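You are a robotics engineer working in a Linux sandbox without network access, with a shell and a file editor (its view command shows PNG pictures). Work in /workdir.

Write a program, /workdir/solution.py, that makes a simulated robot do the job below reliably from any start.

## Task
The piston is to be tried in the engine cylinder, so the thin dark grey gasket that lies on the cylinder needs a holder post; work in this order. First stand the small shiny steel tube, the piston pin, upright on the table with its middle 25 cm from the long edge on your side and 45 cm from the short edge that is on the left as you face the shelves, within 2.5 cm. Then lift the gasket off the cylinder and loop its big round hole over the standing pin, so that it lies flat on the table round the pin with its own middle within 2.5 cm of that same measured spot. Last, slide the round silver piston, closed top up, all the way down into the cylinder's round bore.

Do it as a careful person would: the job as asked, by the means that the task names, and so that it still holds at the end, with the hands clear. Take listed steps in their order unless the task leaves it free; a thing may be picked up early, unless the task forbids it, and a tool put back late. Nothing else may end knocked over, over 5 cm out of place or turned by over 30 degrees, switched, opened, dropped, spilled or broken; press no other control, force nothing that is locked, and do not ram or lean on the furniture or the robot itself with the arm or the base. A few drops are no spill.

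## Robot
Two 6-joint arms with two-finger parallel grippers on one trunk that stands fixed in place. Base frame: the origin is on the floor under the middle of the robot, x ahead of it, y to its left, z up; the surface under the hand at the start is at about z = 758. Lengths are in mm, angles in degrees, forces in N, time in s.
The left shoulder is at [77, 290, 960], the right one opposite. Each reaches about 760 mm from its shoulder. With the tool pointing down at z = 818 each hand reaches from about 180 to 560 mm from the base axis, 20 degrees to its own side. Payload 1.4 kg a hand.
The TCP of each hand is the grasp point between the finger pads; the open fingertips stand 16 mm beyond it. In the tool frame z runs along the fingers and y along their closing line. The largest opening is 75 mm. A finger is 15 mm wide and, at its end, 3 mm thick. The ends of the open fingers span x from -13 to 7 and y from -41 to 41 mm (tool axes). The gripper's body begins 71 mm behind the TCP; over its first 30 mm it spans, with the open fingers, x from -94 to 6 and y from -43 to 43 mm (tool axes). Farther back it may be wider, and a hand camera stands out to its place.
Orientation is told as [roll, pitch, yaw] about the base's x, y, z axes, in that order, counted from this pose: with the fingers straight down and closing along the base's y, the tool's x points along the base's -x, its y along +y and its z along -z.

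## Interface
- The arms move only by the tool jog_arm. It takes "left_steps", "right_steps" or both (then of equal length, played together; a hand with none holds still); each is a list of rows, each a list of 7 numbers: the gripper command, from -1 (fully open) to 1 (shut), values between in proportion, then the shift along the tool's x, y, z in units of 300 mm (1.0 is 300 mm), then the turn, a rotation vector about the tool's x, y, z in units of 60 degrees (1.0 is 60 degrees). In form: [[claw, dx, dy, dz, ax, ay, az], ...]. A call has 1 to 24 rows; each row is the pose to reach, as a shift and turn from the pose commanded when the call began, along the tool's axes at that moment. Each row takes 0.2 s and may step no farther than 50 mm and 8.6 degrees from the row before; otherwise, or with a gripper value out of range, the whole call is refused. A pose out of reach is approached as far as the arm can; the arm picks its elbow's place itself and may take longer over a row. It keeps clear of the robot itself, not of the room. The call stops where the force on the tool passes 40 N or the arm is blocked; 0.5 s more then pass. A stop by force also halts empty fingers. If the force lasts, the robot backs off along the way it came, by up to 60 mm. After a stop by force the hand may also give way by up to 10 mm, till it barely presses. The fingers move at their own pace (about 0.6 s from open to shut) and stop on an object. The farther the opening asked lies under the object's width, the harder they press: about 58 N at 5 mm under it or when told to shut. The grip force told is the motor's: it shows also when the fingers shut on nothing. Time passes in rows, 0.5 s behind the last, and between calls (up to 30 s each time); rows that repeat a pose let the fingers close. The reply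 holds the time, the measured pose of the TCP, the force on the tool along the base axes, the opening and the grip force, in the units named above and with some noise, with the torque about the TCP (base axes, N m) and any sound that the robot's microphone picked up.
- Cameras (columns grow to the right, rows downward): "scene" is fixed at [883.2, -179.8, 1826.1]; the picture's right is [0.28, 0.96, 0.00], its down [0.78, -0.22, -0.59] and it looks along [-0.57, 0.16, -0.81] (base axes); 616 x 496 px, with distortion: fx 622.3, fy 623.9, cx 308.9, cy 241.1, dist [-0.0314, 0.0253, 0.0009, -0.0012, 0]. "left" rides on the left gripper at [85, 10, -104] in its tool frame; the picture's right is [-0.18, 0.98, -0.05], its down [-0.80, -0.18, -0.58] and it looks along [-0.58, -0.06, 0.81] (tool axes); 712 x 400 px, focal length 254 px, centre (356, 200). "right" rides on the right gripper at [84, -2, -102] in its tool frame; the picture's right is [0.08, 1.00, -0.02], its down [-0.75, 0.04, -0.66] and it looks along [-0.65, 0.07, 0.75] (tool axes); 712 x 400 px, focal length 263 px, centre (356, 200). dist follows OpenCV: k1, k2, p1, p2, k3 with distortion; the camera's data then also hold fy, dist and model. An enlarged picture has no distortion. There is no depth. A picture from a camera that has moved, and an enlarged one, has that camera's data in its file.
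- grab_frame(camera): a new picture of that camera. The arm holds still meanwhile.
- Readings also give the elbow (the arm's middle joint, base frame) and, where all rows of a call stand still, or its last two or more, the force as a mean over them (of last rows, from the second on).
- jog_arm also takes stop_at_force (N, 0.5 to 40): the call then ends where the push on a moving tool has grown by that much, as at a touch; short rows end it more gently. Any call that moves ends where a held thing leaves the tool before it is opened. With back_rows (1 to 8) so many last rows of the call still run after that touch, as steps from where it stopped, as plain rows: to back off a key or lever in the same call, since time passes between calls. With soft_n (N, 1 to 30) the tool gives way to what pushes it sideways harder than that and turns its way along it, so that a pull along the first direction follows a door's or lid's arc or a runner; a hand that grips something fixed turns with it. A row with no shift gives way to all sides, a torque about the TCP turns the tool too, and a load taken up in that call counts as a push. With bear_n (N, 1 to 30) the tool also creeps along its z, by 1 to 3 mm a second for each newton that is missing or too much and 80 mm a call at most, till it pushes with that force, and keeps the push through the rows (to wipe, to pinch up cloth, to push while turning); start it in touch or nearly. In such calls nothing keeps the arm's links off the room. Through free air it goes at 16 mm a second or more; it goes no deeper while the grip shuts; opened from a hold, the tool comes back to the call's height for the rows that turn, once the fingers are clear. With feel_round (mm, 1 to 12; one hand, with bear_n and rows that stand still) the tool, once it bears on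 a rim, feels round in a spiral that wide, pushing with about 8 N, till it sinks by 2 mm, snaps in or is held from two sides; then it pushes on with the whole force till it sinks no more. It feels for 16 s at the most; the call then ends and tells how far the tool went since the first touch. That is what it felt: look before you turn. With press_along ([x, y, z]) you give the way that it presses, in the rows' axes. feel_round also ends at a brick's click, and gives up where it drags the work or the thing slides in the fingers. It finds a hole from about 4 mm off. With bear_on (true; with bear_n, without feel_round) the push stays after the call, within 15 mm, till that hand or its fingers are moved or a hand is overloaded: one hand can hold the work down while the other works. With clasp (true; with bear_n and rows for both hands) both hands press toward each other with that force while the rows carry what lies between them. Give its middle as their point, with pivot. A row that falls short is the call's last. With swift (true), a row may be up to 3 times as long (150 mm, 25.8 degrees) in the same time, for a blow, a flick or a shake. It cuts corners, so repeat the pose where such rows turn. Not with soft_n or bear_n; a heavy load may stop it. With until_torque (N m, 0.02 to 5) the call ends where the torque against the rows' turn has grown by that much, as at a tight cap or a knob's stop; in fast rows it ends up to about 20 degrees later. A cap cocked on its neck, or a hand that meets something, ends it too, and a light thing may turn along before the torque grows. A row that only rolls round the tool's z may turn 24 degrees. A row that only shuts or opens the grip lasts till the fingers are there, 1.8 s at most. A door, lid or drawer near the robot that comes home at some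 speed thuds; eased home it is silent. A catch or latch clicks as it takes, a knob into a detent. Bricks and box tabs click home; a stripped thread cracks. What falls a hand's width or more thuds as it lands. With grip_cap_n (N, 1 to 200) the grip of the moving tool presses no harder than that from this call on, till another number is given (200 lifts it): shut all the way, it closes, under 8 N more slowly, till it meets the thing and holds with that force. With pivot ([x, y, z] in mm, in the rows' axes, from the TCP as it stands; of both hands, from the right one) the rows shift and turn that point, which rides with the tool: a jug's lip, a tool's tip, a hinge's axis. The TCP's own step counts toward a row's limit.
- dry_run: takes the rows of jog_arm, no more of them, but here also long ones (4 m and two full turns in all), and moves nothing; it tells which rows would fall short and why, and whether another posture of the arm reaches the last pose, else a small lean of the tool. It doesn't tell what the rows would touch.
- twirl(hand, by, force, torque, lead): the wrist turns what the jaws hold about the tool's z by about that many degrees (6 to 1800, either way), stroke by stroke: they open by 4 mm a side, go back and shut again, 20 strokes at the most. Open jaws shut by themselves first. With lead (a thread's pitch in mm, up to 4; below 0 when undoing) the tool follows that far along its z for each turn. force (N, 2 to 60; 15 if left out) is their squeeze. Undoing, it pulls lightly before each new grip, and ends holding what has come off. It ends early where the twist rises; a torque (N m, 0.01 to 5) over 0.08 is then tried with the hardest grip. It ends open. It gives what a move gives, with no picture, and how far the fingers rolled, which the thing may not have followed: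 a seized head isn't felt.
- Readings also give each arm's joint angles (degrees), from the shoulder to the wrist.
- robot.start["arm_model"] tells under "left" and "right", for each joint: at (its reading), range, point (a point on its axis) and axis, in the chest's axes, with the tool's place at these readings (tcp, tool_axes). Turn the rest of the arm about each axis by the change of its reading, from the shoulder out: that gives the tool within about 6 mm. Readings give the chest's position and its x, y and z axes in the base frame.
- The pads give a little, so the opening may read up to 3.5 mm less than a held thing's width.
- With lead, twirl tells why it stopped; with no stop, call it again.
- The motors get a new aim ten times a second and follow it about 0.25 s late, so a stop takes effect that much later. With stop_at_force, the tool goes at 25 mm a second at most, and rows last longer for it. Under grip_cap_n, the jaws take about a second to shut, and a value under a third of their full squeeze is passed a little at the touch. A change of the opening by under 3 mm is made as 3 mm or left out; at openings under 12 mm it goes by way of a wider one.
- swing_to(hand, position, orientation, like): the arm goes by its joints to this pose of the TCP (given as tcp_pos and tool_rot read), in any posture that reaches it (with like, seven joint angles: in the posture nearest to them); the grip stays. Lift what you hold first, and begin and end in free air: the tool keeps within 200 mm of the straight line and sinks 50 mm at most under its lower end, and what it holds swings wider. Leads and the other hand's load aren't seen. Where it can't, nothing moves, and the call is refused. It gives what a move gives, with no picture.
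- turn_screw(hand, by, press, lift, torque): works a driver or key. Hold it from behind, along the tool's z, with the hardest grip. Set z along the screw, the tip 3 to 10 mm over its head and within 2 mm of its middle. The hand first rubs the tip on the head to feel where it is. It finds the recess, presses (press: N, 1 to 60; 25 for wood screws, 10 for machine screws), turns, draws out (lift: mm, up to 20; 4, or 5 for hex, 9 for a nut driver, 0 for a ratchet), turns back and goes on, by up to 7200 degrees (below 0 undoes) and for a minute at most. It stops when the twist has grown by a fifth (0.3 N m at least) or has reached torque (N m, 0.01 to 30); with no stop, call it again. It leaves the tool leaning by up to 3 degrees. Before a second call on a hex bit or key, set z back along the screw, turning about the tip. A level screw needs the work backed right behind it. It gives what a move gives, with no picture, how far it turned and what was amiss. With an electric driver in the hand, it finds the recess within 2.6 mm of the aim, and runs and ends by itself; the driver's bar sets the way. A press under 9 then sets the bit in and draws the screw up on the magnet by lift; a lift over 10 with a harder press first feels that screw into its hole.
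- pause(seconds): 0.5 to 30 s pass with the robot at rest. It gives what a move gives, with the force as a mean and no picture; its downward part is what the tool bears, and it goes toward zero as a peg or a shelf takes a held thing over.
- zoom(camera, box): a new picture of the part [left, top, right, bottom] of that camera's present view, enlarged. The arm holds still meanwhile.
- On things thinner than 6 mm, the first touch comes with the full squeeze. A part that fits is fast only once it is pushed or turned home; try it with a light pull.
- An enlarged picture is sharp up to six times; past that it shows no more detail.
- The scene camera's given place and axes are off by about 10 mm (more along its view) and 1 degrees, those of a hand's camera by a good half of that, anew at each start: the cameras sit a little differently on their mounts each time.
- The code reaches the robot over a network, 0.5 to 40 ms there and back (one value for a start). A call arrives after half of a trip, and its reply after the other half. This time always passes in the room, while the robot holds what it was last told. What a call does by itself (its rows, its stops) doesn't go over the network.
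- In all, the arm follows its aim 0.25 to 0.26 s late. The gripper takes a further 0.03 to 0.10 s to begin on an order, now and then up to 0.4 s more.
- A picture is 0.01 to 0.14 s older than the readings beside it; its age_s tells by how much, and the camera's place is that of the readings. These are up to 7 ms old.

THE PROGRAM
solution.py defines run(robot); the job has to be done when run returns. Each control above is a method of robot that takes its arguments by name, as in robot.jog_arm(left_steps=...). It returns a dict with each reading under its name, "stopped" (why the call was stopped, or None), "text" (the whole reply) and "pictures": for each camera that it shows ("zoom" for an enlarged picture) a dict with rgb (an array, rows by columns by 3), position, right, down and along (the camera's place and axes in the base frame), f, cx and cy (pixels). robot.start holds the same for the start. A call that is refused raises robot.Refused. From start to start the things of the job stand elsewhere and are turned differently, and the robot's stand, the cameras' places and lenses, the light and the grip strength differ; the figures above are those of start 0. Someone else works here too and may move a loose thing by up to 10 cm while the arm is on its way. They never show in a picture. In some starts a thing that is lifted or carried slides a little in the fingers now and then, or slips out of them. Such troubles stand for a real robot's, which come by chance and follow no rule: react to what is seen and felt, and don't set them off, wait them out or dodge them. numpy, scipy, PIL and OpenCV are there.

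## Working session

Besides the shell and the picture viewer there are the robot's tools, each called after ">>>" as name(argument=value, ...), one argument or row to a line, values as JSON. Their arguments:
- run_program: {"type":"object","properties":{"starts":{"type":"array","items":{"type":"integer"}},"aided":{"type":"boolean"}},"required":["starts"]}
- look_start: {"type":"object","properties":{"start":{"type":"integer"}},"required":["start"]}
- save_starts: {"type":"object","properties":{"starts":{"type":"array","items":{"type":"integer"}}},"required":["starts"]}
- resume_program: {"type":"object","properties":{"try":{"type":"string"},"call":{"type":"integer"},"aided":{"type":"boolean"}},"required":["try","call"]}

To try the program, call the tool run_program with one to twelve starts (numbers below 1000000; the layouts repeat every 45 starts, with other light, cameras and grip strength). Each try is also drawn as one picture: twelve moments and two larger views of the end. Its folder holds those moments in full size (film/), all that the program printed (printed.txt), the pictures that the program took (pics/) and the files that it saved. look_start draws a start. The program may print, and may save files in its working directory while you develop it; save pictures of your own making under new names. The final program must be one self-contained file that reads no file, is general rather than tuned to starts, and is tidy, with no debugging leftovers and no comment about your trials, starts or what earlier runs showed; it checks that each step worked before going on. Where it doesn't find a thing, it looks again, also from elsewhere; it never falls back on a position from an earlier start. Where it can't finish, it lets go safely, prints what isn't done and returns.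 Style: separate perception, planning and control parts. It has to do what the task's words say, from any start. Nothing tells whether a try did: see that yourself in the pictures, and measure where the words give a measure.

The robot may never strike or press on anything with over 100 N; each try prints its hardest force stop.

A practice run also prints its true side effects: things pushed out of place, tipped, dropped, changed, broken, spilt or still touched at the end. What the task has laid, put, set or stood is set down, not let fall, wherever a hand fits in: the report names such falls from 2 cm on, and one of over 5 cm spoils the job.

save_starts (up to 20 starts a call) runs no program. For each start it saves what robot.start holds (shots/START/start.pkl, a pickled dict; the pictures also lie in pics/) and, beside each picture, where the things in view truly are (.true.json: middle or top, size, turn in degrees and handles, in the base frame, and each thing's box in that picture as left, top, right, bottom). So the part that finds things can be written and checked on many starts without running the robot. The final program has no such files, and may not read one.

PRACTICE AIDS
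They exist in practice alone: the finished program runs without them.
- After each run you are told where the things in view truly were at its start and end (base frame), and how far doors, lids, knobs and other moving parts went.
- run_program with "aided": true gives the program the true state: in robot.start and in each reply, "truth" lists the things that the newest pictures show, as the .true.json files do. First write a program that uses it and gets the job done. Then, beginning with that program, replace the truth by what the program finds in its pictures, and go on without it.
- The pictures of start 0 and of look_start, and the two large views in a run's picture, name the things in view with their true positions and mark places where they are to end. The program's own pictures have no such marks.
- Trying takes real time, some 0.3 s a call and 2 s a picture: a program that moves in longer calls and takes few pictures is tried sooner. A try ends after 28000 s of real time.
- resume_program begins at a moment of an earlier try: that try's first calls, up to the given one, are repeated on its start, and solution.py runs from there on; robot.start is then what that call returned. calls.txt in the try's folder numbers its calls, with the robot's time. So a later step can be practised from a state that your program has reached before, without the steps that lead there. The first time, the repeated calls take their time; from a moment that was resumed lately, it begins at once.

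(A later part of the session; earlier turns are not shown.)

```bash
cd /workdir && wc -l src/*.py && cat src/40_plan.py
```

```text
   180 src/00_head.py
   274 src/10_view.py
   280 src/20_survey.py
    53 src/30_table.py
   544 src/35_things.py
   377 src/40_plan.py
   244 src/50_control.py
   209 src/55_bench.py
   382 src/60_job.py
  2543 total
# ======================================================================================
# Planning
# ======================================================================================

PLATFORM = (-150, -440, 0), (145, 440, 850)
BODY = [PLATFORM, ((-40, -40, 850), (40, 40, 1800)),
        ((0, 250, 850), (110, 350, 1100)), ((0, -350, 850), (110, -250, 1100))]
BODY_GAP = 30.0
FINGER_ROOM = 20.0
IN_SIGHT = np.array([20.0, 0.0, 100.0])
LEANS = (0, 10, 20, 25, 30, 35, 38, 40, 45, 50, 53, 56, 58, 60, 62, 63, 64, 65, 66)
ANY_LEAN = (15, 0, 30, -15, 45, -30, -45, 52, 60, -60, -90, -75, 75, 90, -105, -120, -135)
SWINGS = (0, 20, -20, 40, -40, 60, -60, 85, -85, 105, -105)
STANCES = sorted(itertools.product(LEANS, SWINGS), key=lambda pair: pair[0] + abs(pair[1]))
EASY_ELBOW = 50.0
# Rows of x, y, z, yaw, lean and side for the tool, and then of joint angles.
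TOUR = {"left": [(330, 250, 980, 0, 0, 0), (400, 400, 1000, 35, 5, 0), (380, 420, 980, 85, 0, 0),
                 (400, 230, 960, 55, 5, -15), (330, 120, 920, -30, -10, 0),
                 (360, 40, 940, -80, 5, 0), (450, 80, 930, -10, 10, -15),
                 (600, 100, 940, -25, 40, 0), (560, 250, 930, 10, 25, 0)],
        "right": [(330, -180, 980, 0, 0, 0), (330, -80, 920, -15, -8, 0),
                  (400, -20, 940, 20, 5, 15), (380, -100, 970, 85, 0, 0),
                  (450, -70, 940, 70, 15, -10), (580, -80, 940, 25, 35, 0),
                  (500, -180, 930, 5, 15, -10)]}
OUTSTRETCHED = np.array([(14, 62, 25, 72, 88, -35), (28, 60, 24, 84, 92, 30)], float)


def tool_at(tool_point, place, rotation):
    """The tool pose with this rotation that has a point of the tool at a place."""
    return pose(place - rotation @ tool_point, rotation)


def way_out(tool):
    """The most upward direction in which open fingers slide off what is between them."""
    return unit(EZ - tool[2, 1] * tool[:3, 1])


def fingertips(tool, opening=0.0):
    return carry(tool, np.vstack(gripper_hulls(opening)[:2]))


def hand_balls(opening, load=None):
    """Balls (x, y, z, radius) in the tool frame that enclose the hand and what it holds."""
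    pairs = np.array([pair for hull in gripper_hulls(opening)
                      for pair in itertools.combinations(hull, 2)])
    points = np.unique(np.vstack(np.linspace(pairs[:, 0], pairs[:, 1], 4)).round(1), axis=0)
    points = np.vstack([points, load.skin]) if load else points
    stalk = np.linspace((70, 0, -124, 9), (-44, 0, -160, 9), 8)
    camera = list(itertools.product((70, 90), (-8, 8), [-124], [15]))
    wrist = [(-44, 0, -140, 45), (-44, 0, -210, 55), (-115, 0, -190, 45)]
    return np.vstack([np.c_[points, np.zeros(len(points))], stalk, camera, wrist])


def clearance(tool, balls, obstacles, table=True):
    """The least gap between the hand's balls and the obstacles, the platform and the table."""
    centres = carry(tool, balls[:, :3])
    gaps = [thing.distance(centres) for thing in obstacles] + [box_distance(centres, *PLATFORM)]
    return (np.min(gaps + [centres[:, 2] - TABLE_Z] * table, 0) - balls[:, 3]).min()


def stands_free(thing, obstacles):
    return all(other.distance(thing.skin).min() > 5 for other in obstacles)


def bearing(arm, place):
    return heading(place - arm.linkage.points[0])


def permitted(arm, joints, balls=hand_balls(MAX_OPENING)):
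    """Whether the robot, which keeps the fully open hand away from its body, takes this posture."""
    centres = carry(arm.linkage.forward(joints), balls[:, :3])
    return (all((box_distance(centres, *box) - balls[:, 3]).min() > BODY_GAP for box in BODY)
            and all(np.abs(joints - barred).max() > 8 for barred in arm.barred))


def reach(arm, tool):
    """Permitted joint angles for a tool pose, with room to spare in every joint, or None."""
    joints = arm.true.solve(tool, arm.linkage.home)
    return joints if joints is not None and permitted(arm, joints) else None


def nearest_first(arms, place):
    return sorted(arms, key=lambda arm: length((place - arm.linkage.points[0])[:2]))


def ease(arm, tool, balls, obstacles, rise):
    """From 0 (impossible) to 1, how much room the hand and its joints have as it comes down.

    The fingertips may touch the table, the cylinder and the gasket, but nothing that topples.
    """
    toppling = [thing for thing in obstacles if thing.shape.barrel]
    if clearance(tool, balls, toppling, table=False) < 7 or clearance(tool, balls, obstacles) < -1:
        return 0.0
    room = min(1.0, (clearance(tool, balls[balls[:, 2] < -20], obstacles) + 7) / 17)
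    for back in (rise, 0):
        joints = reach(arm, shifted(tool, back * way_out(tool))) if room > 0.4 else None
        if joints is None:
            return 0.0
        room = min(room, joints[2] / EASY_ELBOW, 0.5 + arm.linkage.room(joints) / 16)
    return room


def easiest(options):
    """Of pairs of ease and choice, the first that is quite easy, or else the easiest."""
    best = 0.0, None
    for option in options:
        best = max(best, option, key=lambda pair: pair[0])
        if best[0] >= 1:
            break
    return best


def tour_poses(arm, aside):
    """Tool poses from which to survey the table, the last ones with the arm outstretched."""
    for *place, yaw, lean, side in TOUR[arm.hand]:
        outward = level(bearing(arm, place + aside) - 90)
        for tip in range(0, 32, 4):
            goal = pose(place + aside, turn(tip * outward) @ attitude(yaw, lean, side))
            if reach(arm, goal) is not None:
                yield goal
                break
    yield from map(arm.true.tool, OUTSTRETCHED)


def viewpoint(arms, place, obstacles, swing):
    """An arm and a tool pose from which its camera sees a place from close by."""
    for back, arm, lean, share in itertools.product((0, 40, 90, 160), nearest_first(arms, place),
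                                                    range(0, 51, 10), (1.0, 0.5)):
        yaw = bearing(arm, place) + share * swing
        tool = tool_at(IN_SIGHT, place - back * level(yaw) + back / 2 * EZ, attitude(yaw, lean))
        if (clearance(tool, hand_balls(arm.opening), obstacles) > 25
                and reach(arm, tool) is not None):
            return arm, tool
    if abs(swing) < 60:
        return viewpoint(arms, place, obstacles, np.sign(swing) * 85)
    raise Setback("no hand gets near enough to look")


def route(arm, goal, obstacles, gap=15.0, stride=22.0):
    """Joint angles that lead up, across and down to the goal, no higher than need be."""
    start, balls, joints = arm.pose, hand_balls(arm.opening, arm.load), reach(arm, goal)
    if joints is None:
        raise Setback(f"the {arm.hand} arm cannot reach there")
    for z in min(start[2, 3], goal[2, 3]) + np.arange(0, 260, 20):
        first, last = (shifted(end, max(z - end[2, 3], 0) * EZ) for end in (start, goal))
        if min(clearance(end, balls, obstacles) for end in (first, last)) < gap:
            continue
        up = arm.line(start, arm.joints, first, stride, stray=25)
        down = arm.line(goal, joints, last, stride, stray=25)
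        if up and down:
            count = int(np.abs(down[-1] - up[-1]).max() * 8 / stride) + 2
            for across in (arm.line(first, up[-1], last, stride, stray=25),
                           list(np.linspace(up[-1], down[-1], count))):
                if across and all(clearance(arm.true.tool(passing), balls, obstacles) > gap - 1
                                  and permitted(arm, passing) for passing in across):
                    return up + across + down[-2::-1] + [joints]
    raise Setback(f"the {arm.hand} arm finds no free way")


@dataclass
class Grip:
    """A way to hold a thing: the tool's pose in the thing's frame, and the width it closes on."""

    arm: object
    tool: np.ndarray
    width: float = 0.0
    opening: float = 0.0
    squeeze: float = 200.0

    def on(self, thing, back=0.0):
        tool = thing.frame @ self.tool
        return shifted(tool, back * way_out(tool))

    @property
    def slip(self):
        """How the arm's load has moved in the fingers, in the frame that it should have."""
        return self.tool @ self.arm.load.frame


def stances(arms, thing):
    """Arms, leans and tool rotations with the closing line square to the thing's axis."""
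    arms, way = nearest_first(arms, thing.top), heading(thing.axis)
    if thing.level:
        for (lean, swing), arm in itertools.product(STANCES, arms):
            yield arm, lean, attitude(bearing(arm, thing.top) + swing, lean)
    else:
        tipping = turn(thing.tilt * level(way + 90))
        for swing, lean, about, arm in itertools.product(SWINGS[:9], ANY_LEAN, (0, 180), arms):
            yield arm, lean, tipping @ attitude(way + about + swing, lean)


def pin_grips(arms, pin):
    """Grips on the pin. At the end of the reach, only the pads' ends hold its top."""
    for arm, lean, rotation in stances(arms, pin):
        depth = np.interp(lean, (40, 60, 66), (24, 8, 5))
        inset = np.interp(lean, (0, 40, 58, 64), (0, 5, 5, 0))
        tool = tool_at(PAD_END - inset * EZ, pin.top - depth * pin.axis, rotation)
        yield Grip(arm, inverse(pin.frame) @ tool, 2 * pin.radius, 45, 30)


def piston_grips(arms, piston):
    """Grips on the piston's upper end. It swivels least if they are deep and over its tongues."""
    def rank(numbered_stance):
        number, (_, _, rotation) = numbered_stance
        return number + 60 * (abs(rotation[:, 1] @ piston.along(EX)) < 0.85)

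    upper = piston.flipped if piston.upside_down else piston
    ranked = sorted(enumerate(stances(arms, upper)), key=rank)
    for depth, (_, (arm, lean, rotation)) in itertools.product((21, 12), ranked):
        tool = tool_at(PAD_END, upper.top - (depth - abs(lean) / 20) * upper.axis, rotation)
        yield Grip(arm, inverse(piston.frame) @ tool, 2 * piston.radius, MAX_OPENING)


def gasket_grips(arms, gasket, walls=GASKET_WALLS):
    """Grips across a wall of the gasket's ring, one finger in the hole and one outside.

    The tapering pads have to be centred on the wall. On the table only their very ends hold it,
    so there they have to stand square and squeeze hard.
    """
    leans, squeeze = ([0], 60) if gasket.on_table else (LEANS + (-15, -30), 20)
    for lean, wall, side, arm in itertools.product(leans, walls, (90, -90), arms):
        middle = np.array([np.interp(lean, (-30, 0, 25), (-5, -2.3, -0.5)), 0,
                           np.interp(lean, (-30, 0), (11, 6.5))])
        width = gasket.scale * GASKET_WALLS[wall]
        tool = tool_at(PAD_END if gasket.on_table else middle,
                       (gasket.radius + width / 2 - 0.5) * level(wall), attitude(wall + side, lean))
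        yield Grip(arm, tool, width, width + 15, squeeze)


def touches(arms, thing, places):
    """Poses of the shut fingertips on a thing, upright enough for the rubber pads to touch."""
    for place in places:
        for arm, lean, rotation in stances(arms, thing):
            if lean <= 40:
                yield Grip(arm, inverse(thing.frame) @ tool_at(FINGERTIP, place, rotation))


def sliding_touches(arms, gasket, way, over):
    """Touches on the gasket's ring for sliding it this way, those that stay over a place first."""
    places = gasket.at(42 * level(np.array([0, 25, -25, 75, -75, 105, -105, 160, -160])))
    places = sorted(places, key=lambda place: length([place - over, place + way - over]).max())
    return touches(arms, gasket, places[:3])


def overhang(gasket, cylinder, wall):
    """The shift that leaves a finger's room between this wall of the gasket and the cylinder."""
    outward = level(gasket.yaw + wall)
    beyond = ((cylinder.skin - cylinder.top) @ outward).max() + FINGER_ROOM - gasket.radius
    return (cylinder.top + beyond * outward - gasket.top) * [1, 1, 0]


def turned(grip, target, pivot, swings=SWINGS):
    """The target turned about an upright through the pivot, the handiest for the arm first."""
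    ahead = bearing(grip.arm, pivot) + 90 - heading(grip.on(target)[:3, 1])
    return [target.moved(turn_about(pivot, (ahead + swing) * EZ)) for swing in swings]


def upright_at(places, obstacles, offset=0.0):
    """A source of targets for transfers: the thing `offset` from a place, turned any free way."""
    def targets(grip, thing):
        for place in places:
            standing = replace(thing, frame=pose(place + (offset, 0, thing.height)))
            yield from (each for each in turned(grip, standing, place)
                        if stands_free(each, obstacles))

    return targets


def lying_at(places, obstacles):
    """A source of targets: a barrel on its side, across the arm, which can then right it."""
    def targets(grip, thing):
        _, closing, pointing = grip.on(thing)[:3, :3].T
        roll = min((turn(angle * closing) for angle in range(-120, 121, 3)),
                   key=lambda rotation: rotation[2] @ pointing + 9 * abs(rotation[2] @ thing.axis))
        for place in places:
            lying = replace(thing, frame=tool_at(-thing.height / 2 * EZ, place + thing.radius * EZ,
                                                 roll @ thing.frame[:3, :3]))
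            yield from (each for each in turned(grip, lying, place, (85, -85))
                        if stands_free(each, obstacles))

    return targets


def transfers(thing, grips, targets, obstacles, rise=45.0):
    """For each grip that can take the thing: its ease, and (thing, grip, best target)."""
    for grip in grips:
        balls = hand_balls(grip.opening)

        def putting(target):
            sunk = max(TABLE_Z - fingertips(grip.on(target))[:, 2].min(), 0)
            return ease(grip.arm, grip.on(target, sunk), balls, obstacles, rise - sunk), target

        taking = ease(grip.arm, grip.on(thing), balls, obstacles, 45.0)
        if taking:
            room, target = easiest(map(putting, targets(grip, thing)))
            yield min(taking, room), (thing, grip, target)


def best_transfer(name, options):
    room, choice = easiest(options)
    if not room:
        raise Setback(f"no arm can move the {name}")
    dbg('PLAN', name, choice[1].arm.hand, 'room', room, 'lean', np.degrees(np.arctan2(-choice[1].tool[2, 0], -choice[1].tool[2, 2])), 'swing', *(wrapped(heading(choice[1].on(t)[:3, 1]) - 90 - bearing(choice[1].arm, t.top)) for t in choice[::2]))  #DBG
    return choice


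class Entry:
    """Tool poses and pushes that work a held piston into a bore hardly wider than itself.

    The piston is tilted so that one tongue of its skirt dips into the bore while the other rests
    on the deck. The first leans on the bore's wall, which centres the piston, and twisting to and
    fro keeps it from sticking. It is then rolled upright, and a slight wobble walks it down.
    """

    TILT, SHORT, TWIST = 7.0, 4.5, 4.0
    LEANING, RESTING, BEARING = 1.2, 1.5, 4.0

    def __init__(self, arm, cylinder, aside=0.0):
        self.arm, self.mouth = arm, cylinder.top

        def room(way):
            joints = reach(arm, self.tool(9, way, self.TILT))
            return -1 if joints is None else arm.linkage.room(joints)

        self.way = max(arm.held.yaw + aside + np.array([0, 180]), key=room)

    @property
    def depth(self):
        return self.mouth[2] - self.arm.held.foot[2]

    @property
    def finger_room(self):
        return fingertips(self.arm.pose)[:, 2].min() - self.mouth[2]

    @property
    def tilt(self):
        return np.degrees(self.arm.held.axis @ level(self.way))

    def resting_depth(self, tilt):
        """How deep the foot's middle is when the corners of the raised tongue are on the deck."""
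        return self.arm.load.radius * np.cos(np.radians(TONGUE_ANGLE)) * np.radians(tilt)

    def tool(self, height, way=0.0, tilt=0.0, twist=0.0):
        """The tool pose with the piston's foot this high over the mouth, tilted toward `way`."""
        upright = turn(np.degrees(np.cross(self.arm.held.axis, EZ))) @ self.arm.pose[:3, :3]
        rotation = turn(tilt * level(way + 90)) @ turn(twist * EZ) @ upright
        return tool_at(self.arm.load.foot, self.mouth + height * EZ, rotation)

    def hovering(self, height):
        return shifted(self.tool(height, self.way, self.TILT), -self.SHORT * level(self.way))

    def dipping(self):
        low = -self.resting_depth(self.TILT)
        return ([(self.hovering(height), 0 * EZ) for height in np.linspace(7, low, 6)]
                + [(self.hovering(low - 1), -self.RESTING * EZ)] * 2)

    def take_touch(self):
        """Correct the mouth's height by where the dipped piston has come to rest."""
        self.mouth = self.mouth + np.clip(self.resting_depth(self.TILT) - self.depth, -4, 4) * EZ

    def rolling(self, final_tilt):
        """Lean on the wall and twist, while the tilt goes from what it is to the final one."""
        push = self.LEANING * level(self.way) - self.RESTING * EZ
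        twists = self.TWIST * np.sin(np.radians(45 * np.arange(17)))
        return [(self.tool(-max(self.resting_depth(tilt), 1), self.way, tilt, twist), push)
                for tilt, twist in zip(np.linspace(self.tilt, final_tilt, 17), twists)]

    def wobbling(self, width, downward=1):
        """One round of the wobble, bearing down or, with downward = -1, pulling up."""
        course = []
        for angle in range(0, 361, 20):
            way, tilt = self.way + angle, width * (angle < 360)
            push = 0.4 * level(way) - max(downward, 0) * self.BEARING * EZ
            course.append((self.tool(-self.depth - downward * angle / 100, way, tilt), push))
        return course
```

```bash
cd /workdir && cat src/00_head.py && cat src/10_view.py
```

```text
"""Stand the piston pin on a measured spot, loop the gasket over it, put the piston in the bore.

The parts of this file are geometry, perception, planning and control; the bench, which keeps
track of what is where; and the job itself.
Lengths are in mm and angles in degrees; poses are 4 x 4 matrices. The world frame is the
robot's base frame as the cameras find it, with the table's top level at z = TABLE_Z.
"""
import contextlib
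import copy
import functools
import itertools
from dataclasses import dataclass, replace

import cv2
import numpy as np
from scipy.spatial.transform import Rotation

TABLE_Z = 760.0
SPOT_FROM_LONG_EDGE = 250.0
SPOT_FROM_SHORT_EDGE = 450.0
SPOT_TOLERANCE = 25.0

HANDS = ("left", "right")
MAX_OPENING = 75.0
EX, EY, EZ = np.eye(3)
TOOL_DOWN = np.diag([-1.0, 1.0, -1.0])
PAD_END = np.array([1.0, 0.0, 15.0])
FINGERTIP = np.array([5.0, 0.0, 16.0])


class Setback(Exception):
    """A step did not go as planned; the job looks afresh and decides what to do next."""


# ======================================================================================
# Geometry
# ======================================================================================

def turn(vector):
    """Rotation matrix of a rotation vector."""
    return cv2.Rodrigues(np.radians(np.asarray(vector, float)))[0]


def turn_vector(rotation):
    return np.degrees(Rotation.from_matrix(rotation).as_rotvec())


def pose(position=(0, 0, 0), rotation=np.eye(3)):
    result = np.eye(4)
    result[:3, :3], result[:3, 3] = rotation, position
    return result


def inverse(frame):
    return pose(-frame[:3, :3].T @ frame[:3, 3], frame[:3, :3].T)


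def carry(frame, points):
    """Points given in a frame, expressed in that frame's parent."""
    return np.asarray(points, float) @ frame[:3, :3].T + frame[:3, 3]


def shifted(frame, shift):
    return pose(frame[:3, 3] + shift, frame[:3, :3])


def turn_about(pivot, vector):
    """The motion that turns things by a rotation vector about a pivot."""
    return pose(pivot, turn(vector)) @ pose(-pivot)


def nudged(frame, change):
    """The frame shifted by change[:3] and turned about its own origin by change[3:]."""
    return pose(frame[:3, 3] + change[:3], turn(change[3:]) @ frame[:3, :3])


def difference(goal, frame):
    """The change that nudges the frame onto the goal."""
    return np.r_[goal[:3, 3] - frame[:3, 3], turn_vector(goal[:3, :3] @ frame[:3, :3].T)]


def attitude(yaw, lean=0.0, side=0.0):
    """Tool rotation: heading yaw, fingers swung ahead of straight down by lean, aside by side."""
    return turn(yaw * EZ) @ turn(-lean * EY) @ turn(side * EX) @ TOOL_DOWN


def length(vectors):
    return np.linalg.norm(vectors, axis=-1)


def unit(vectors):
    return vectors / np.maximum(length(vectors), 1e-9)[..., None]


def heading(vector):
    return np.degrees(np.arctan2(vector[1], vector[0]))


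def level(yaw):
    """Level unit vectors with these headings."""
    angle = np.radians(yaw)
    return np.stack([np.cos(angle), np.sin(angle), np.zeros_like(angle)], -1)


wrapped = lambda angle: (angle + 180.0) % 360.0 - 180.0  #DBG
def angle_between(a, b):
    return np.degrees(np.arccos(np.clip(unit(a) @ unit(b), -1.0, 1.0)))


def box_distance(points, low, high):
    """Distance of points from an upright box; negative inside."""
    beyond = np.maximum(low - points, points - high)
    return length(np.maximum(beyond, 0)) + np.minimum(beyond.max(-1), 0)


class Linkage:
    """An arm's nominal kinematics, as its motors read them."""

    JOINTS = [0, 1, 3, 4, 5, 6]
    STRAIGHTEST_ELBOW = 22.0

    def __init__(self, start, hand):
        model, chest = start["arm_model"][hand], np.array(start["chest position"])
        self.home = np.array(model["at"])[self.JOINTS]
        self.points = np.array(model["point"])[self.JOINTS] + chest
        self.axes = unit(np.array(model["axis"])[self.JOINTS])
        tool_axes = Rotation.from_matrix(np.array(model["tool_axes"]).T).as_matrix()
        self.tool = pose(chest + model["tcp"], tool_axes)
        self.low, self.high = (np.array(model["range"])[self.JOINTS] + [3.0, -3.0]).T
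        self.low[2] = self.STRAIGHTEST_ELBOW

    def chain(self, joints):
        """The tool's pose, and a point on and the direction of each joint's axis."""
        rotation, shift = np.eye(3), np.zeros(3)
        points, axes = np.empty((6, 3)), np.empty((6, 3))
        for i, angle in enumerate(joints - self.home):
            points[i], axes[i] = rotation @ self.points[i] + shift, rotation @ self.axes[i]
            rotation = rotation @ turn(angle * self.axes[i])
            shift = points[i] - rotation @ self.points[i]
        return pose(shift, rotation) @ self.tool, points, axes

    def forward(self, joints):
        return self.chain(joints)[0]

    def solve(self, goal, seed, chain=None, slack=0.0, stray=0.2):
        """Joint angles at which this chain, or the one given, has the tool at the goal; or None.

        Slack widens the joints' ranges; the tool's rotation may stray from the goal's that far.
        """
        low, high, lever = self.low - slack, self.high + slack, np.r_[1.0, 1.0, 1.0, 0.4, 0.4, 0.4]
        joints = np.clip(seed, low, high)
        for _ in range(25):
            tool, points, axes = (chain or self.chain)(joints)
            error = difference(goal, tool)
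            slope, free = joint_slopes(tool[:3, 3], points, axes) * lever[:, None], np.ones(6)
            for _ in range(2):
                slope = slope * free
                step = damped_step(slope, error * lever, 1e-4)
                free = np.where(step > 0, joints < high, joints > low)
            step *= 25.0 / max(np.abs(step).max(), 25.0)
            before, joints = joints, np.clip(joints + step, low, high)
            if np.abs(joints - before).max() < 0.01:
                break
        return joints if length(error[:3]) < 1.0 and length(error[3:]) < stray else None

    def room(self, joints):
        """How far the nearest joint is from the end of its range."""
        return min((joints - self.low).min(), (self.high - joints).min())


def damped_step(slopes, error, damping):
    """The change of the unknowns that best takes out the error, by damped least squares."""
    return np.linalg.solve(slopes.T @ slopes + damping * np.eye(slopes.shape[1]), slopes.T @ error)


def joint_slopes(position, points, axes):
    """Shift and turn of a point on the hand per degree of each joint."""
    return np.vstack([np.radians(np.cross(axes, position - points)).T, axes.T])


# ======================================================================================
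# Perception: pictures and edges
# ======================================================================================

def gripper_hulls(opening):
    """Corners of convex bodies that enclose the fingers and the palm, in the tool frame."""
    ends = [(7, 0, 16), (7, 3.5, 16), (-5, 0, 16), (-5, 3.5, 16)]
    knees = [(7, 0, -11), (7, 8.5, -11), (-30, 0, -11), (-30, 6, -11)]
    roots = [(7, 2, -65), (7, 27, -65), (7, 27, -52), (-75, 2, -52), (-75, 12, -52)]
    fingers = [(np.array(part) + opening / 2 * EY) * [1, side, 1]
               for part in (ends + knees, knees + roots) for side in (1, -1)]
    half = max(opening / 2 + 27, 45)
    return fingers + [np.array(list(itertools.product((7, -94), (-half, half), (-53, -110))))]


class Station:
    """Where a camera stood for one or more pictures. The survey keeps `pose` up to date."""

    def __init__(self, camera, picture, posture=None):
        axes = np.array([picture["right"], picture["down"], picture["along"]]).T
        self.camera = camera
        self.stated = pose(picture["position"], Rotation.from_matrix(axes).as_matrix())
        self.pose = self.stated
        self.posture = posture
        self.own_error = np.zeros(6)


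class View:
    """An undistorted picture with its camera's geometry."""

    def __init__(self, station, picture):
        self.station = station
        self.lens = np.array([[picture["f"], 0, picture["cx"] - 0.5],
                              [0, picture.get("fy", picture["f"]), picture["cy"] - 0.5],
                              [0, 0, 1]])
        self.rgb = np.ascontiguousarray(picture["rgb"], np.uint8)
        self.free = np.full(self.rgb.shape[:2], 255, np.uint8)
        if picture.get("dist") is not None:
            distortion = np.array(picture["dist"], float)
            self.rgb = cv2.undistort(self.rgb, self.lens, distortion)
            self.free = cv2.undistort(self.free, self.lens, distortion)
        self.free = cv2.erode(np.uint8(self.free == 255), np.ones((5, 5)), borderValue=0)

    @property
    def eye(self):
        return self.station.pose[:3, 3]

    def project(self, points):
        local = (np.asarray(points, float) - self.eye) @ (self.station.pose[:3, :3] @ self.lens.T)
        return np.where(local[..., 2:] > 1, local[..., :2] / np.maximum(local[..., 2:], 1), -1e4)

    def rays(self, pixels):
        pixels = np.concatenate([pixels, np.ones_like(pixels[..., :1])], -1)
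        return pixels @ (self.station.pose[:3, :3] @ np.linalg.inv(self.lens)).T

    def on_plane(self, pixels, z=TABLE_Z):
        rays = self.rays(pixels)
        return self.eye + rays * (z - self.eye[2]) / rays[..., 2:]

    def pixels_per_mm(self, points):
        return self.lens[0, 0] / np.maximum((points - self.eye) @ self.station.pose[:3, 2], 1)

    def hide(self, corners, margin=0):
        """Mark the pixels that a convex body covers."""
        pixels = self.project(corners)
        pixels = pixels[pixels[:, 0] > -1e4]
        if len(pixels) > 2:
            hull = cv2.convexHull(np.clip(pixels, -5000, 5000).round().astype(np.int32))
            cv2.fillConvexPoly(self.free, hull, 0)
            cv2.polylines(self.free, [hull], True, 0, 2 * int(margin) + 1)

    def only(self, corners):
        """This view with all but the pixels of a convex body hidden."""
        part = copy.copy(self)
        part.free = self.free.copy()
        part.hide(corners)
        part.free ^= self.free
        return part

    def shows(self, points):
        return sample(self.free, self.project(points), cv2.INTER_NEAREST) > 0

    @property
    @functools.lru_cache(maxsize=1)
    def tone(self):
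        """Logarithmic brightness and two colour contrasts, which the exposure hardly changes."""
        red, green, blue = cv2.split(np.log(self.rgb.astype(np.float32) + 12))
        colour = cv2.GaussianBlur(np.dstack([red - blue, red - green]), (0, 0), 0.6)
        return np.dstack([(red + green + blue) / 3, colour])

    @property
    @functools.lru_cache(maxsize=10)
    def tensor(self):
        """Products of the colour gradients: xx, xy and yy."""
        smooth = cv2.GaussianBlur(self.tone, (0, 0), 0.5)
        dx, dy = (cv2.Sobel(smooth, cv2.CV_32F, *order, scale=0.125) for order in ((1, 0), (0, 1)))
        return np.dstack([(dx * dx).sum(2), (dx * dy).sum(2), (dy * dy).sum(2)])

    def edges(self):
        """The pixels that lie on edges, with their normals and strengths."""
        xx, xy, yy = cv2.split(self.tensor)
        gap, angle = np.hypot(xx - yy, 2 * xy), np.arctan2(2 * xy, xx - yy) / 2
        strength = np.sqrt((xx + yy + gap) / 2) - np.sqrt(np.maximum(xx + yy - gap, 0) / 2)
        chosen = np.nonzero((strength > 0.015) & (self.free > 0))
        pixels, here = np.c_[chosen[1], chosen[0]], strength[chosen]
        normals = np.c_[np.cos(angle[chosen]), np.sin(angle[chosen])]
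        before, after = sample(strength, pixels - normals), sample(strength, pixels + normals)
        peak = (here >= before) & (here > after)
        fraction = (after - before)[peak] / (2 * (2 * here - before - after)[peak])
        pixels = np.float32(pixels[peak] + fraction[:, None] * normals[peak])
        return pixels, normals[peak], here[peak]

    def edges_on_plane(self, z, farthest=1500.0):
        """The edges as they would lie at this height: places, short runs along them, strengths."""
        pixels, normals, strength = self.edges
        below = -unit(self.rays(pixels))[:, 2] > max(abs(self.eye[2] - z) / farthest, 0.2)
        places = self.on_plane(pixels[below], z)
        runs = self.on_plane(pixels[below] + normals[below, ::-1] * [1, -1], z) - places
        return places, runs, strength[below]

    def edge_strength(self, pixels, normals):
        """How much faster the colour changes along the normals than across them."""
        xx, xy, yy = np.moveaxis(sample(self.tensor, pixels), -1, 0)
        nx, ny = normals[..., 0], normals[..., 1]
        along = np.maximum(xx * nx * nx + 2 * xy * nx * ny + yy * ny * ny, 0)
        return np.maximum(np.sqrt(along) - np.sqrt(np.maximum(xx + yy - along, 0)), 0)

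    def trace(self, points, tangents):
        """Pixels and picture normals of edge points."""
        pixels = self.project(points)
        run = unit(self.project(points + 0.1 * tangents) - pixels)
        return pixels, np.stack([run[..., 1], -run[..., 0]], -1)


def sample(image, pixels, method=cv2.INTER_LINEAR):
    """The image's values at any array of pixels; zero outside."""
    flat = np.asarray(pixels, np.float32).reshape(-1, 2)
    rows = np.zeros(((len(flat) // 1024 + 1) * 1024, 2), np.float32)
    rows[:len(flat)] = flat
    values = cv2.remap(image, rows.reshape(-1, 1024, 2), None, method)
    return values.reshape(len(rows), -1)[:len(flat)].reshape(pixels.shape[:-1] + image.shape[2:])


class Chart:
    """A level grid onto which pictures are rectified. Columns run along x and rows along y."""

    def __init__(self, low, high, cell):
        self.low, self.cell = np.array(low, float), cell
        self.size = tuple(int(n) for n in (np.array(high) - self.low) / cell)

    def homography(self, view, z=TABLE_Z):
        origin = np.r_[self.low, z] - view.eye
        basis = np.c_[self.cell * EX, self.cell * EY, origin]
        return view.lens @ view.station.pose[:3, :3].T @ basis

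    def draw(self, view, image, z=TABLE_Z):
        return cv2.warpPerspective(image, self.homography(view, z), self.size,
                                   flags=cv2.INTER_LINEAR | cv2.WARP_INVERSE_MAP)

    def cover(self, view, usable, coarsest, z=TABLE_Z):
        """The cells that usable pixels show, with no more than `coarsest` mm to a pixel."""
        x = np.float32(self.low[0] - view.eye[0] + self.cell * np.arange(self.size[0]))[None]
        y = np.float32(self.low[1] - view.eye[1] + self.cell * np.arange(self.size[1]))[:, None]
        height, along = view.eye[2] - z, view.station.pose[:3, 2]
        ahead = x * along[0] + y * along[1] - height * along[2] > 10
        fine = x * x + y * y + height ** 2 < coarsest * height * view.lens[0, 0]
        return ahead & fine & (self.draw(view, np.float32(usable), z) > 0.99)

    def places(self, cells, z=TABLE_Z):
        flat = self.low + self.cell * np.asarray(cells, float)
        return np.concatenate([flat, np.full_like(flat[..., :1], z)], -1)


def polyline(corners, spacing, closed=False, trim=0.0):
    """Edge points and tangents along straight lines through the corners."""
    corners = np.array(corners, float)
    ends = np.roll(corners, -1, 0) if closed else corners[1:]
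    points, tangents = [], []
    for a, b in zip(corners, ends):
        span = length(b - a) - 2 * trim
        count = max(1, round(span / spacing))
        points += [a + unit(b - a) * (trim + span * (i + 0.5) / count) for i in range(count)]
        tangents += [unit(b - a)] * count
    return np.array(points), np.array(tangents)


def circle(radius, count, centre=(0, 0, 0)):
    """Edge points and tangents round a level circle."""
    angles = np.arange(count) * 360.0 / count
    return centre + radius * level(angles), level(angles + 90)


def joined(*parts):
    return tuple(np.concatenate(columns) for columns in zip(*parts))


def edge_evidence(view, points, tangents, faint=0.03):
    """From 0 to 1, how clearly each edge point shows; and whether it is in view at all."""
    pixels, normals = view.trace(points, tangents)
    strength = view.edge_strength(pixels, normals)
    shown = sample(view.free, pixels, cv2.INTER_NEAREST) > 0
    return shown * strength ** 2 / (strength ** 2 + faint ** 2), shown


def in_batches(function, items, size=200):
    """A function of a long array, worked out piece by piece to spare memory."""
    parts = np.array_split(items, len(items) // size + 1)
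    return np.concatenate([function(part) for part in parts])


def best_shift(view, points, tangents, shifts, faint=0.03):
    """Of the shifts, the one that brings the outline onto the most edges."""
    def merit(some):
        return edge_evidence(view, points + some[:, None], tangents, faint)[0].sum(1)

    return shifts[in_batches(merit, shifts).argmax()]


def nearest_edges(view, pixels, normals, reach):
    """Offsets along the normals to the best edge within reach (pixels), and its strength."""
    steps = np.arange(-np.ceil(2 * reach) - 1, np.ceil(2 * reach) + 2) / 2
    line = pixels[:, None] + steps[:, None] * normals[:, None]
    beside = normals[:, None, ::-1] * [1, -1]
    profile = np.mean([view.edge_strength(line + k * beside, normals[:, None])
                       for k in (-1, 0, 1)], 0)
    before, here, after = profile[:, :-2], profile[:, 1:-1], profile[:, 2:]
    peaks = np.where((here >= before) & (here > after), here, 0)
    merit = peaks / (peaks + 0.08) * np.exp(-(steps[1:-1] / reach) ** 2)
    best = np.arange(len(pixels)), merit.argmax(1)
    bend = np.maximum(2 * here[best] - before[best] - after[best], 1e-6)
    fraction = np.clip((after[best] - before[best]) / (2 * bend), -0.5, 0.5)
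    return steps[1:-1][best[1]] + fraction / 2, peaks[best]


def fit_edges(views, outline, guess, spread, reaches):
    """Fit a shape's parameters to the edges in the views.

    outline(parameters, view) gives edge points, their tangents and which of them face the view.
    `spread` is the guess's uncertainty, and `reaches` says how far (mm) edges are sought in each
    round. Returns the parameters and, for each view, the share of the outline that is in view
    and the share of that part which lies on edges.
    """
    guess, spread = np.array(guess, float), np.array(spread, float)
    free = np.flatnonzero(spread)
    values, shares = guess.copy(), np.zeros((len(views), 2))
    for reach in reaches:
        slopes, misses, weights = [np.zeros((0, len(free)))], [np.zeros(0)], [np.zeros(0)]
        for index, view in enumerate(views):
            points, tangents, facing = outline(values, view)
            used = facing & view.shows(points)
            shares[index] = used.sum() / max(facing.sum(), 1), 0
            if used.sum() < 5:
                continue
            pixels, normals = view.trace(points[used], tangents[used])
            scale = np.median(view.pixels_per_mm(points[used]))
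            offsets, strength = nearest_edges(view, pixels, normals, max(reach * scale, 1.5))
            noise = np.hypot(0.35, 0.25 * reach * scale)
            moved = [view.project(outline(values + 0.01 * spread * row, view)[0][used])
                     for row in np.eye(len(values))[free]]
            slopes.append(((np.array(moved) - pixels) * normals).sum(2).T / 0.01 / noise)
            misses.append(offsets / noise)
            weights.append(strength ** 2 / (strength ** 2 + 0.03 ** 2))
            near = np.abs(offsets) < np.hypot(0.8, 0.4 * scale)
            shares[index, 1] = np.mean(near & (strength > 0.02))
        slope, miss, weight = map(np.concatenate, (slopes, misses, weights))
        prior, step = (values - guess)[free] / spread[free], np.zeros(len(free))
        for _ in range(5):
            weighted = slope.T * (0.3 * weight / (1 + (miss - slope @ step) ** 2))
            step = np.linalg.solve(weighted @ slope + np.eye(len(free)), weighted @ miss - prior)
        values[free] += step * spread[free]
    return values, shares
```

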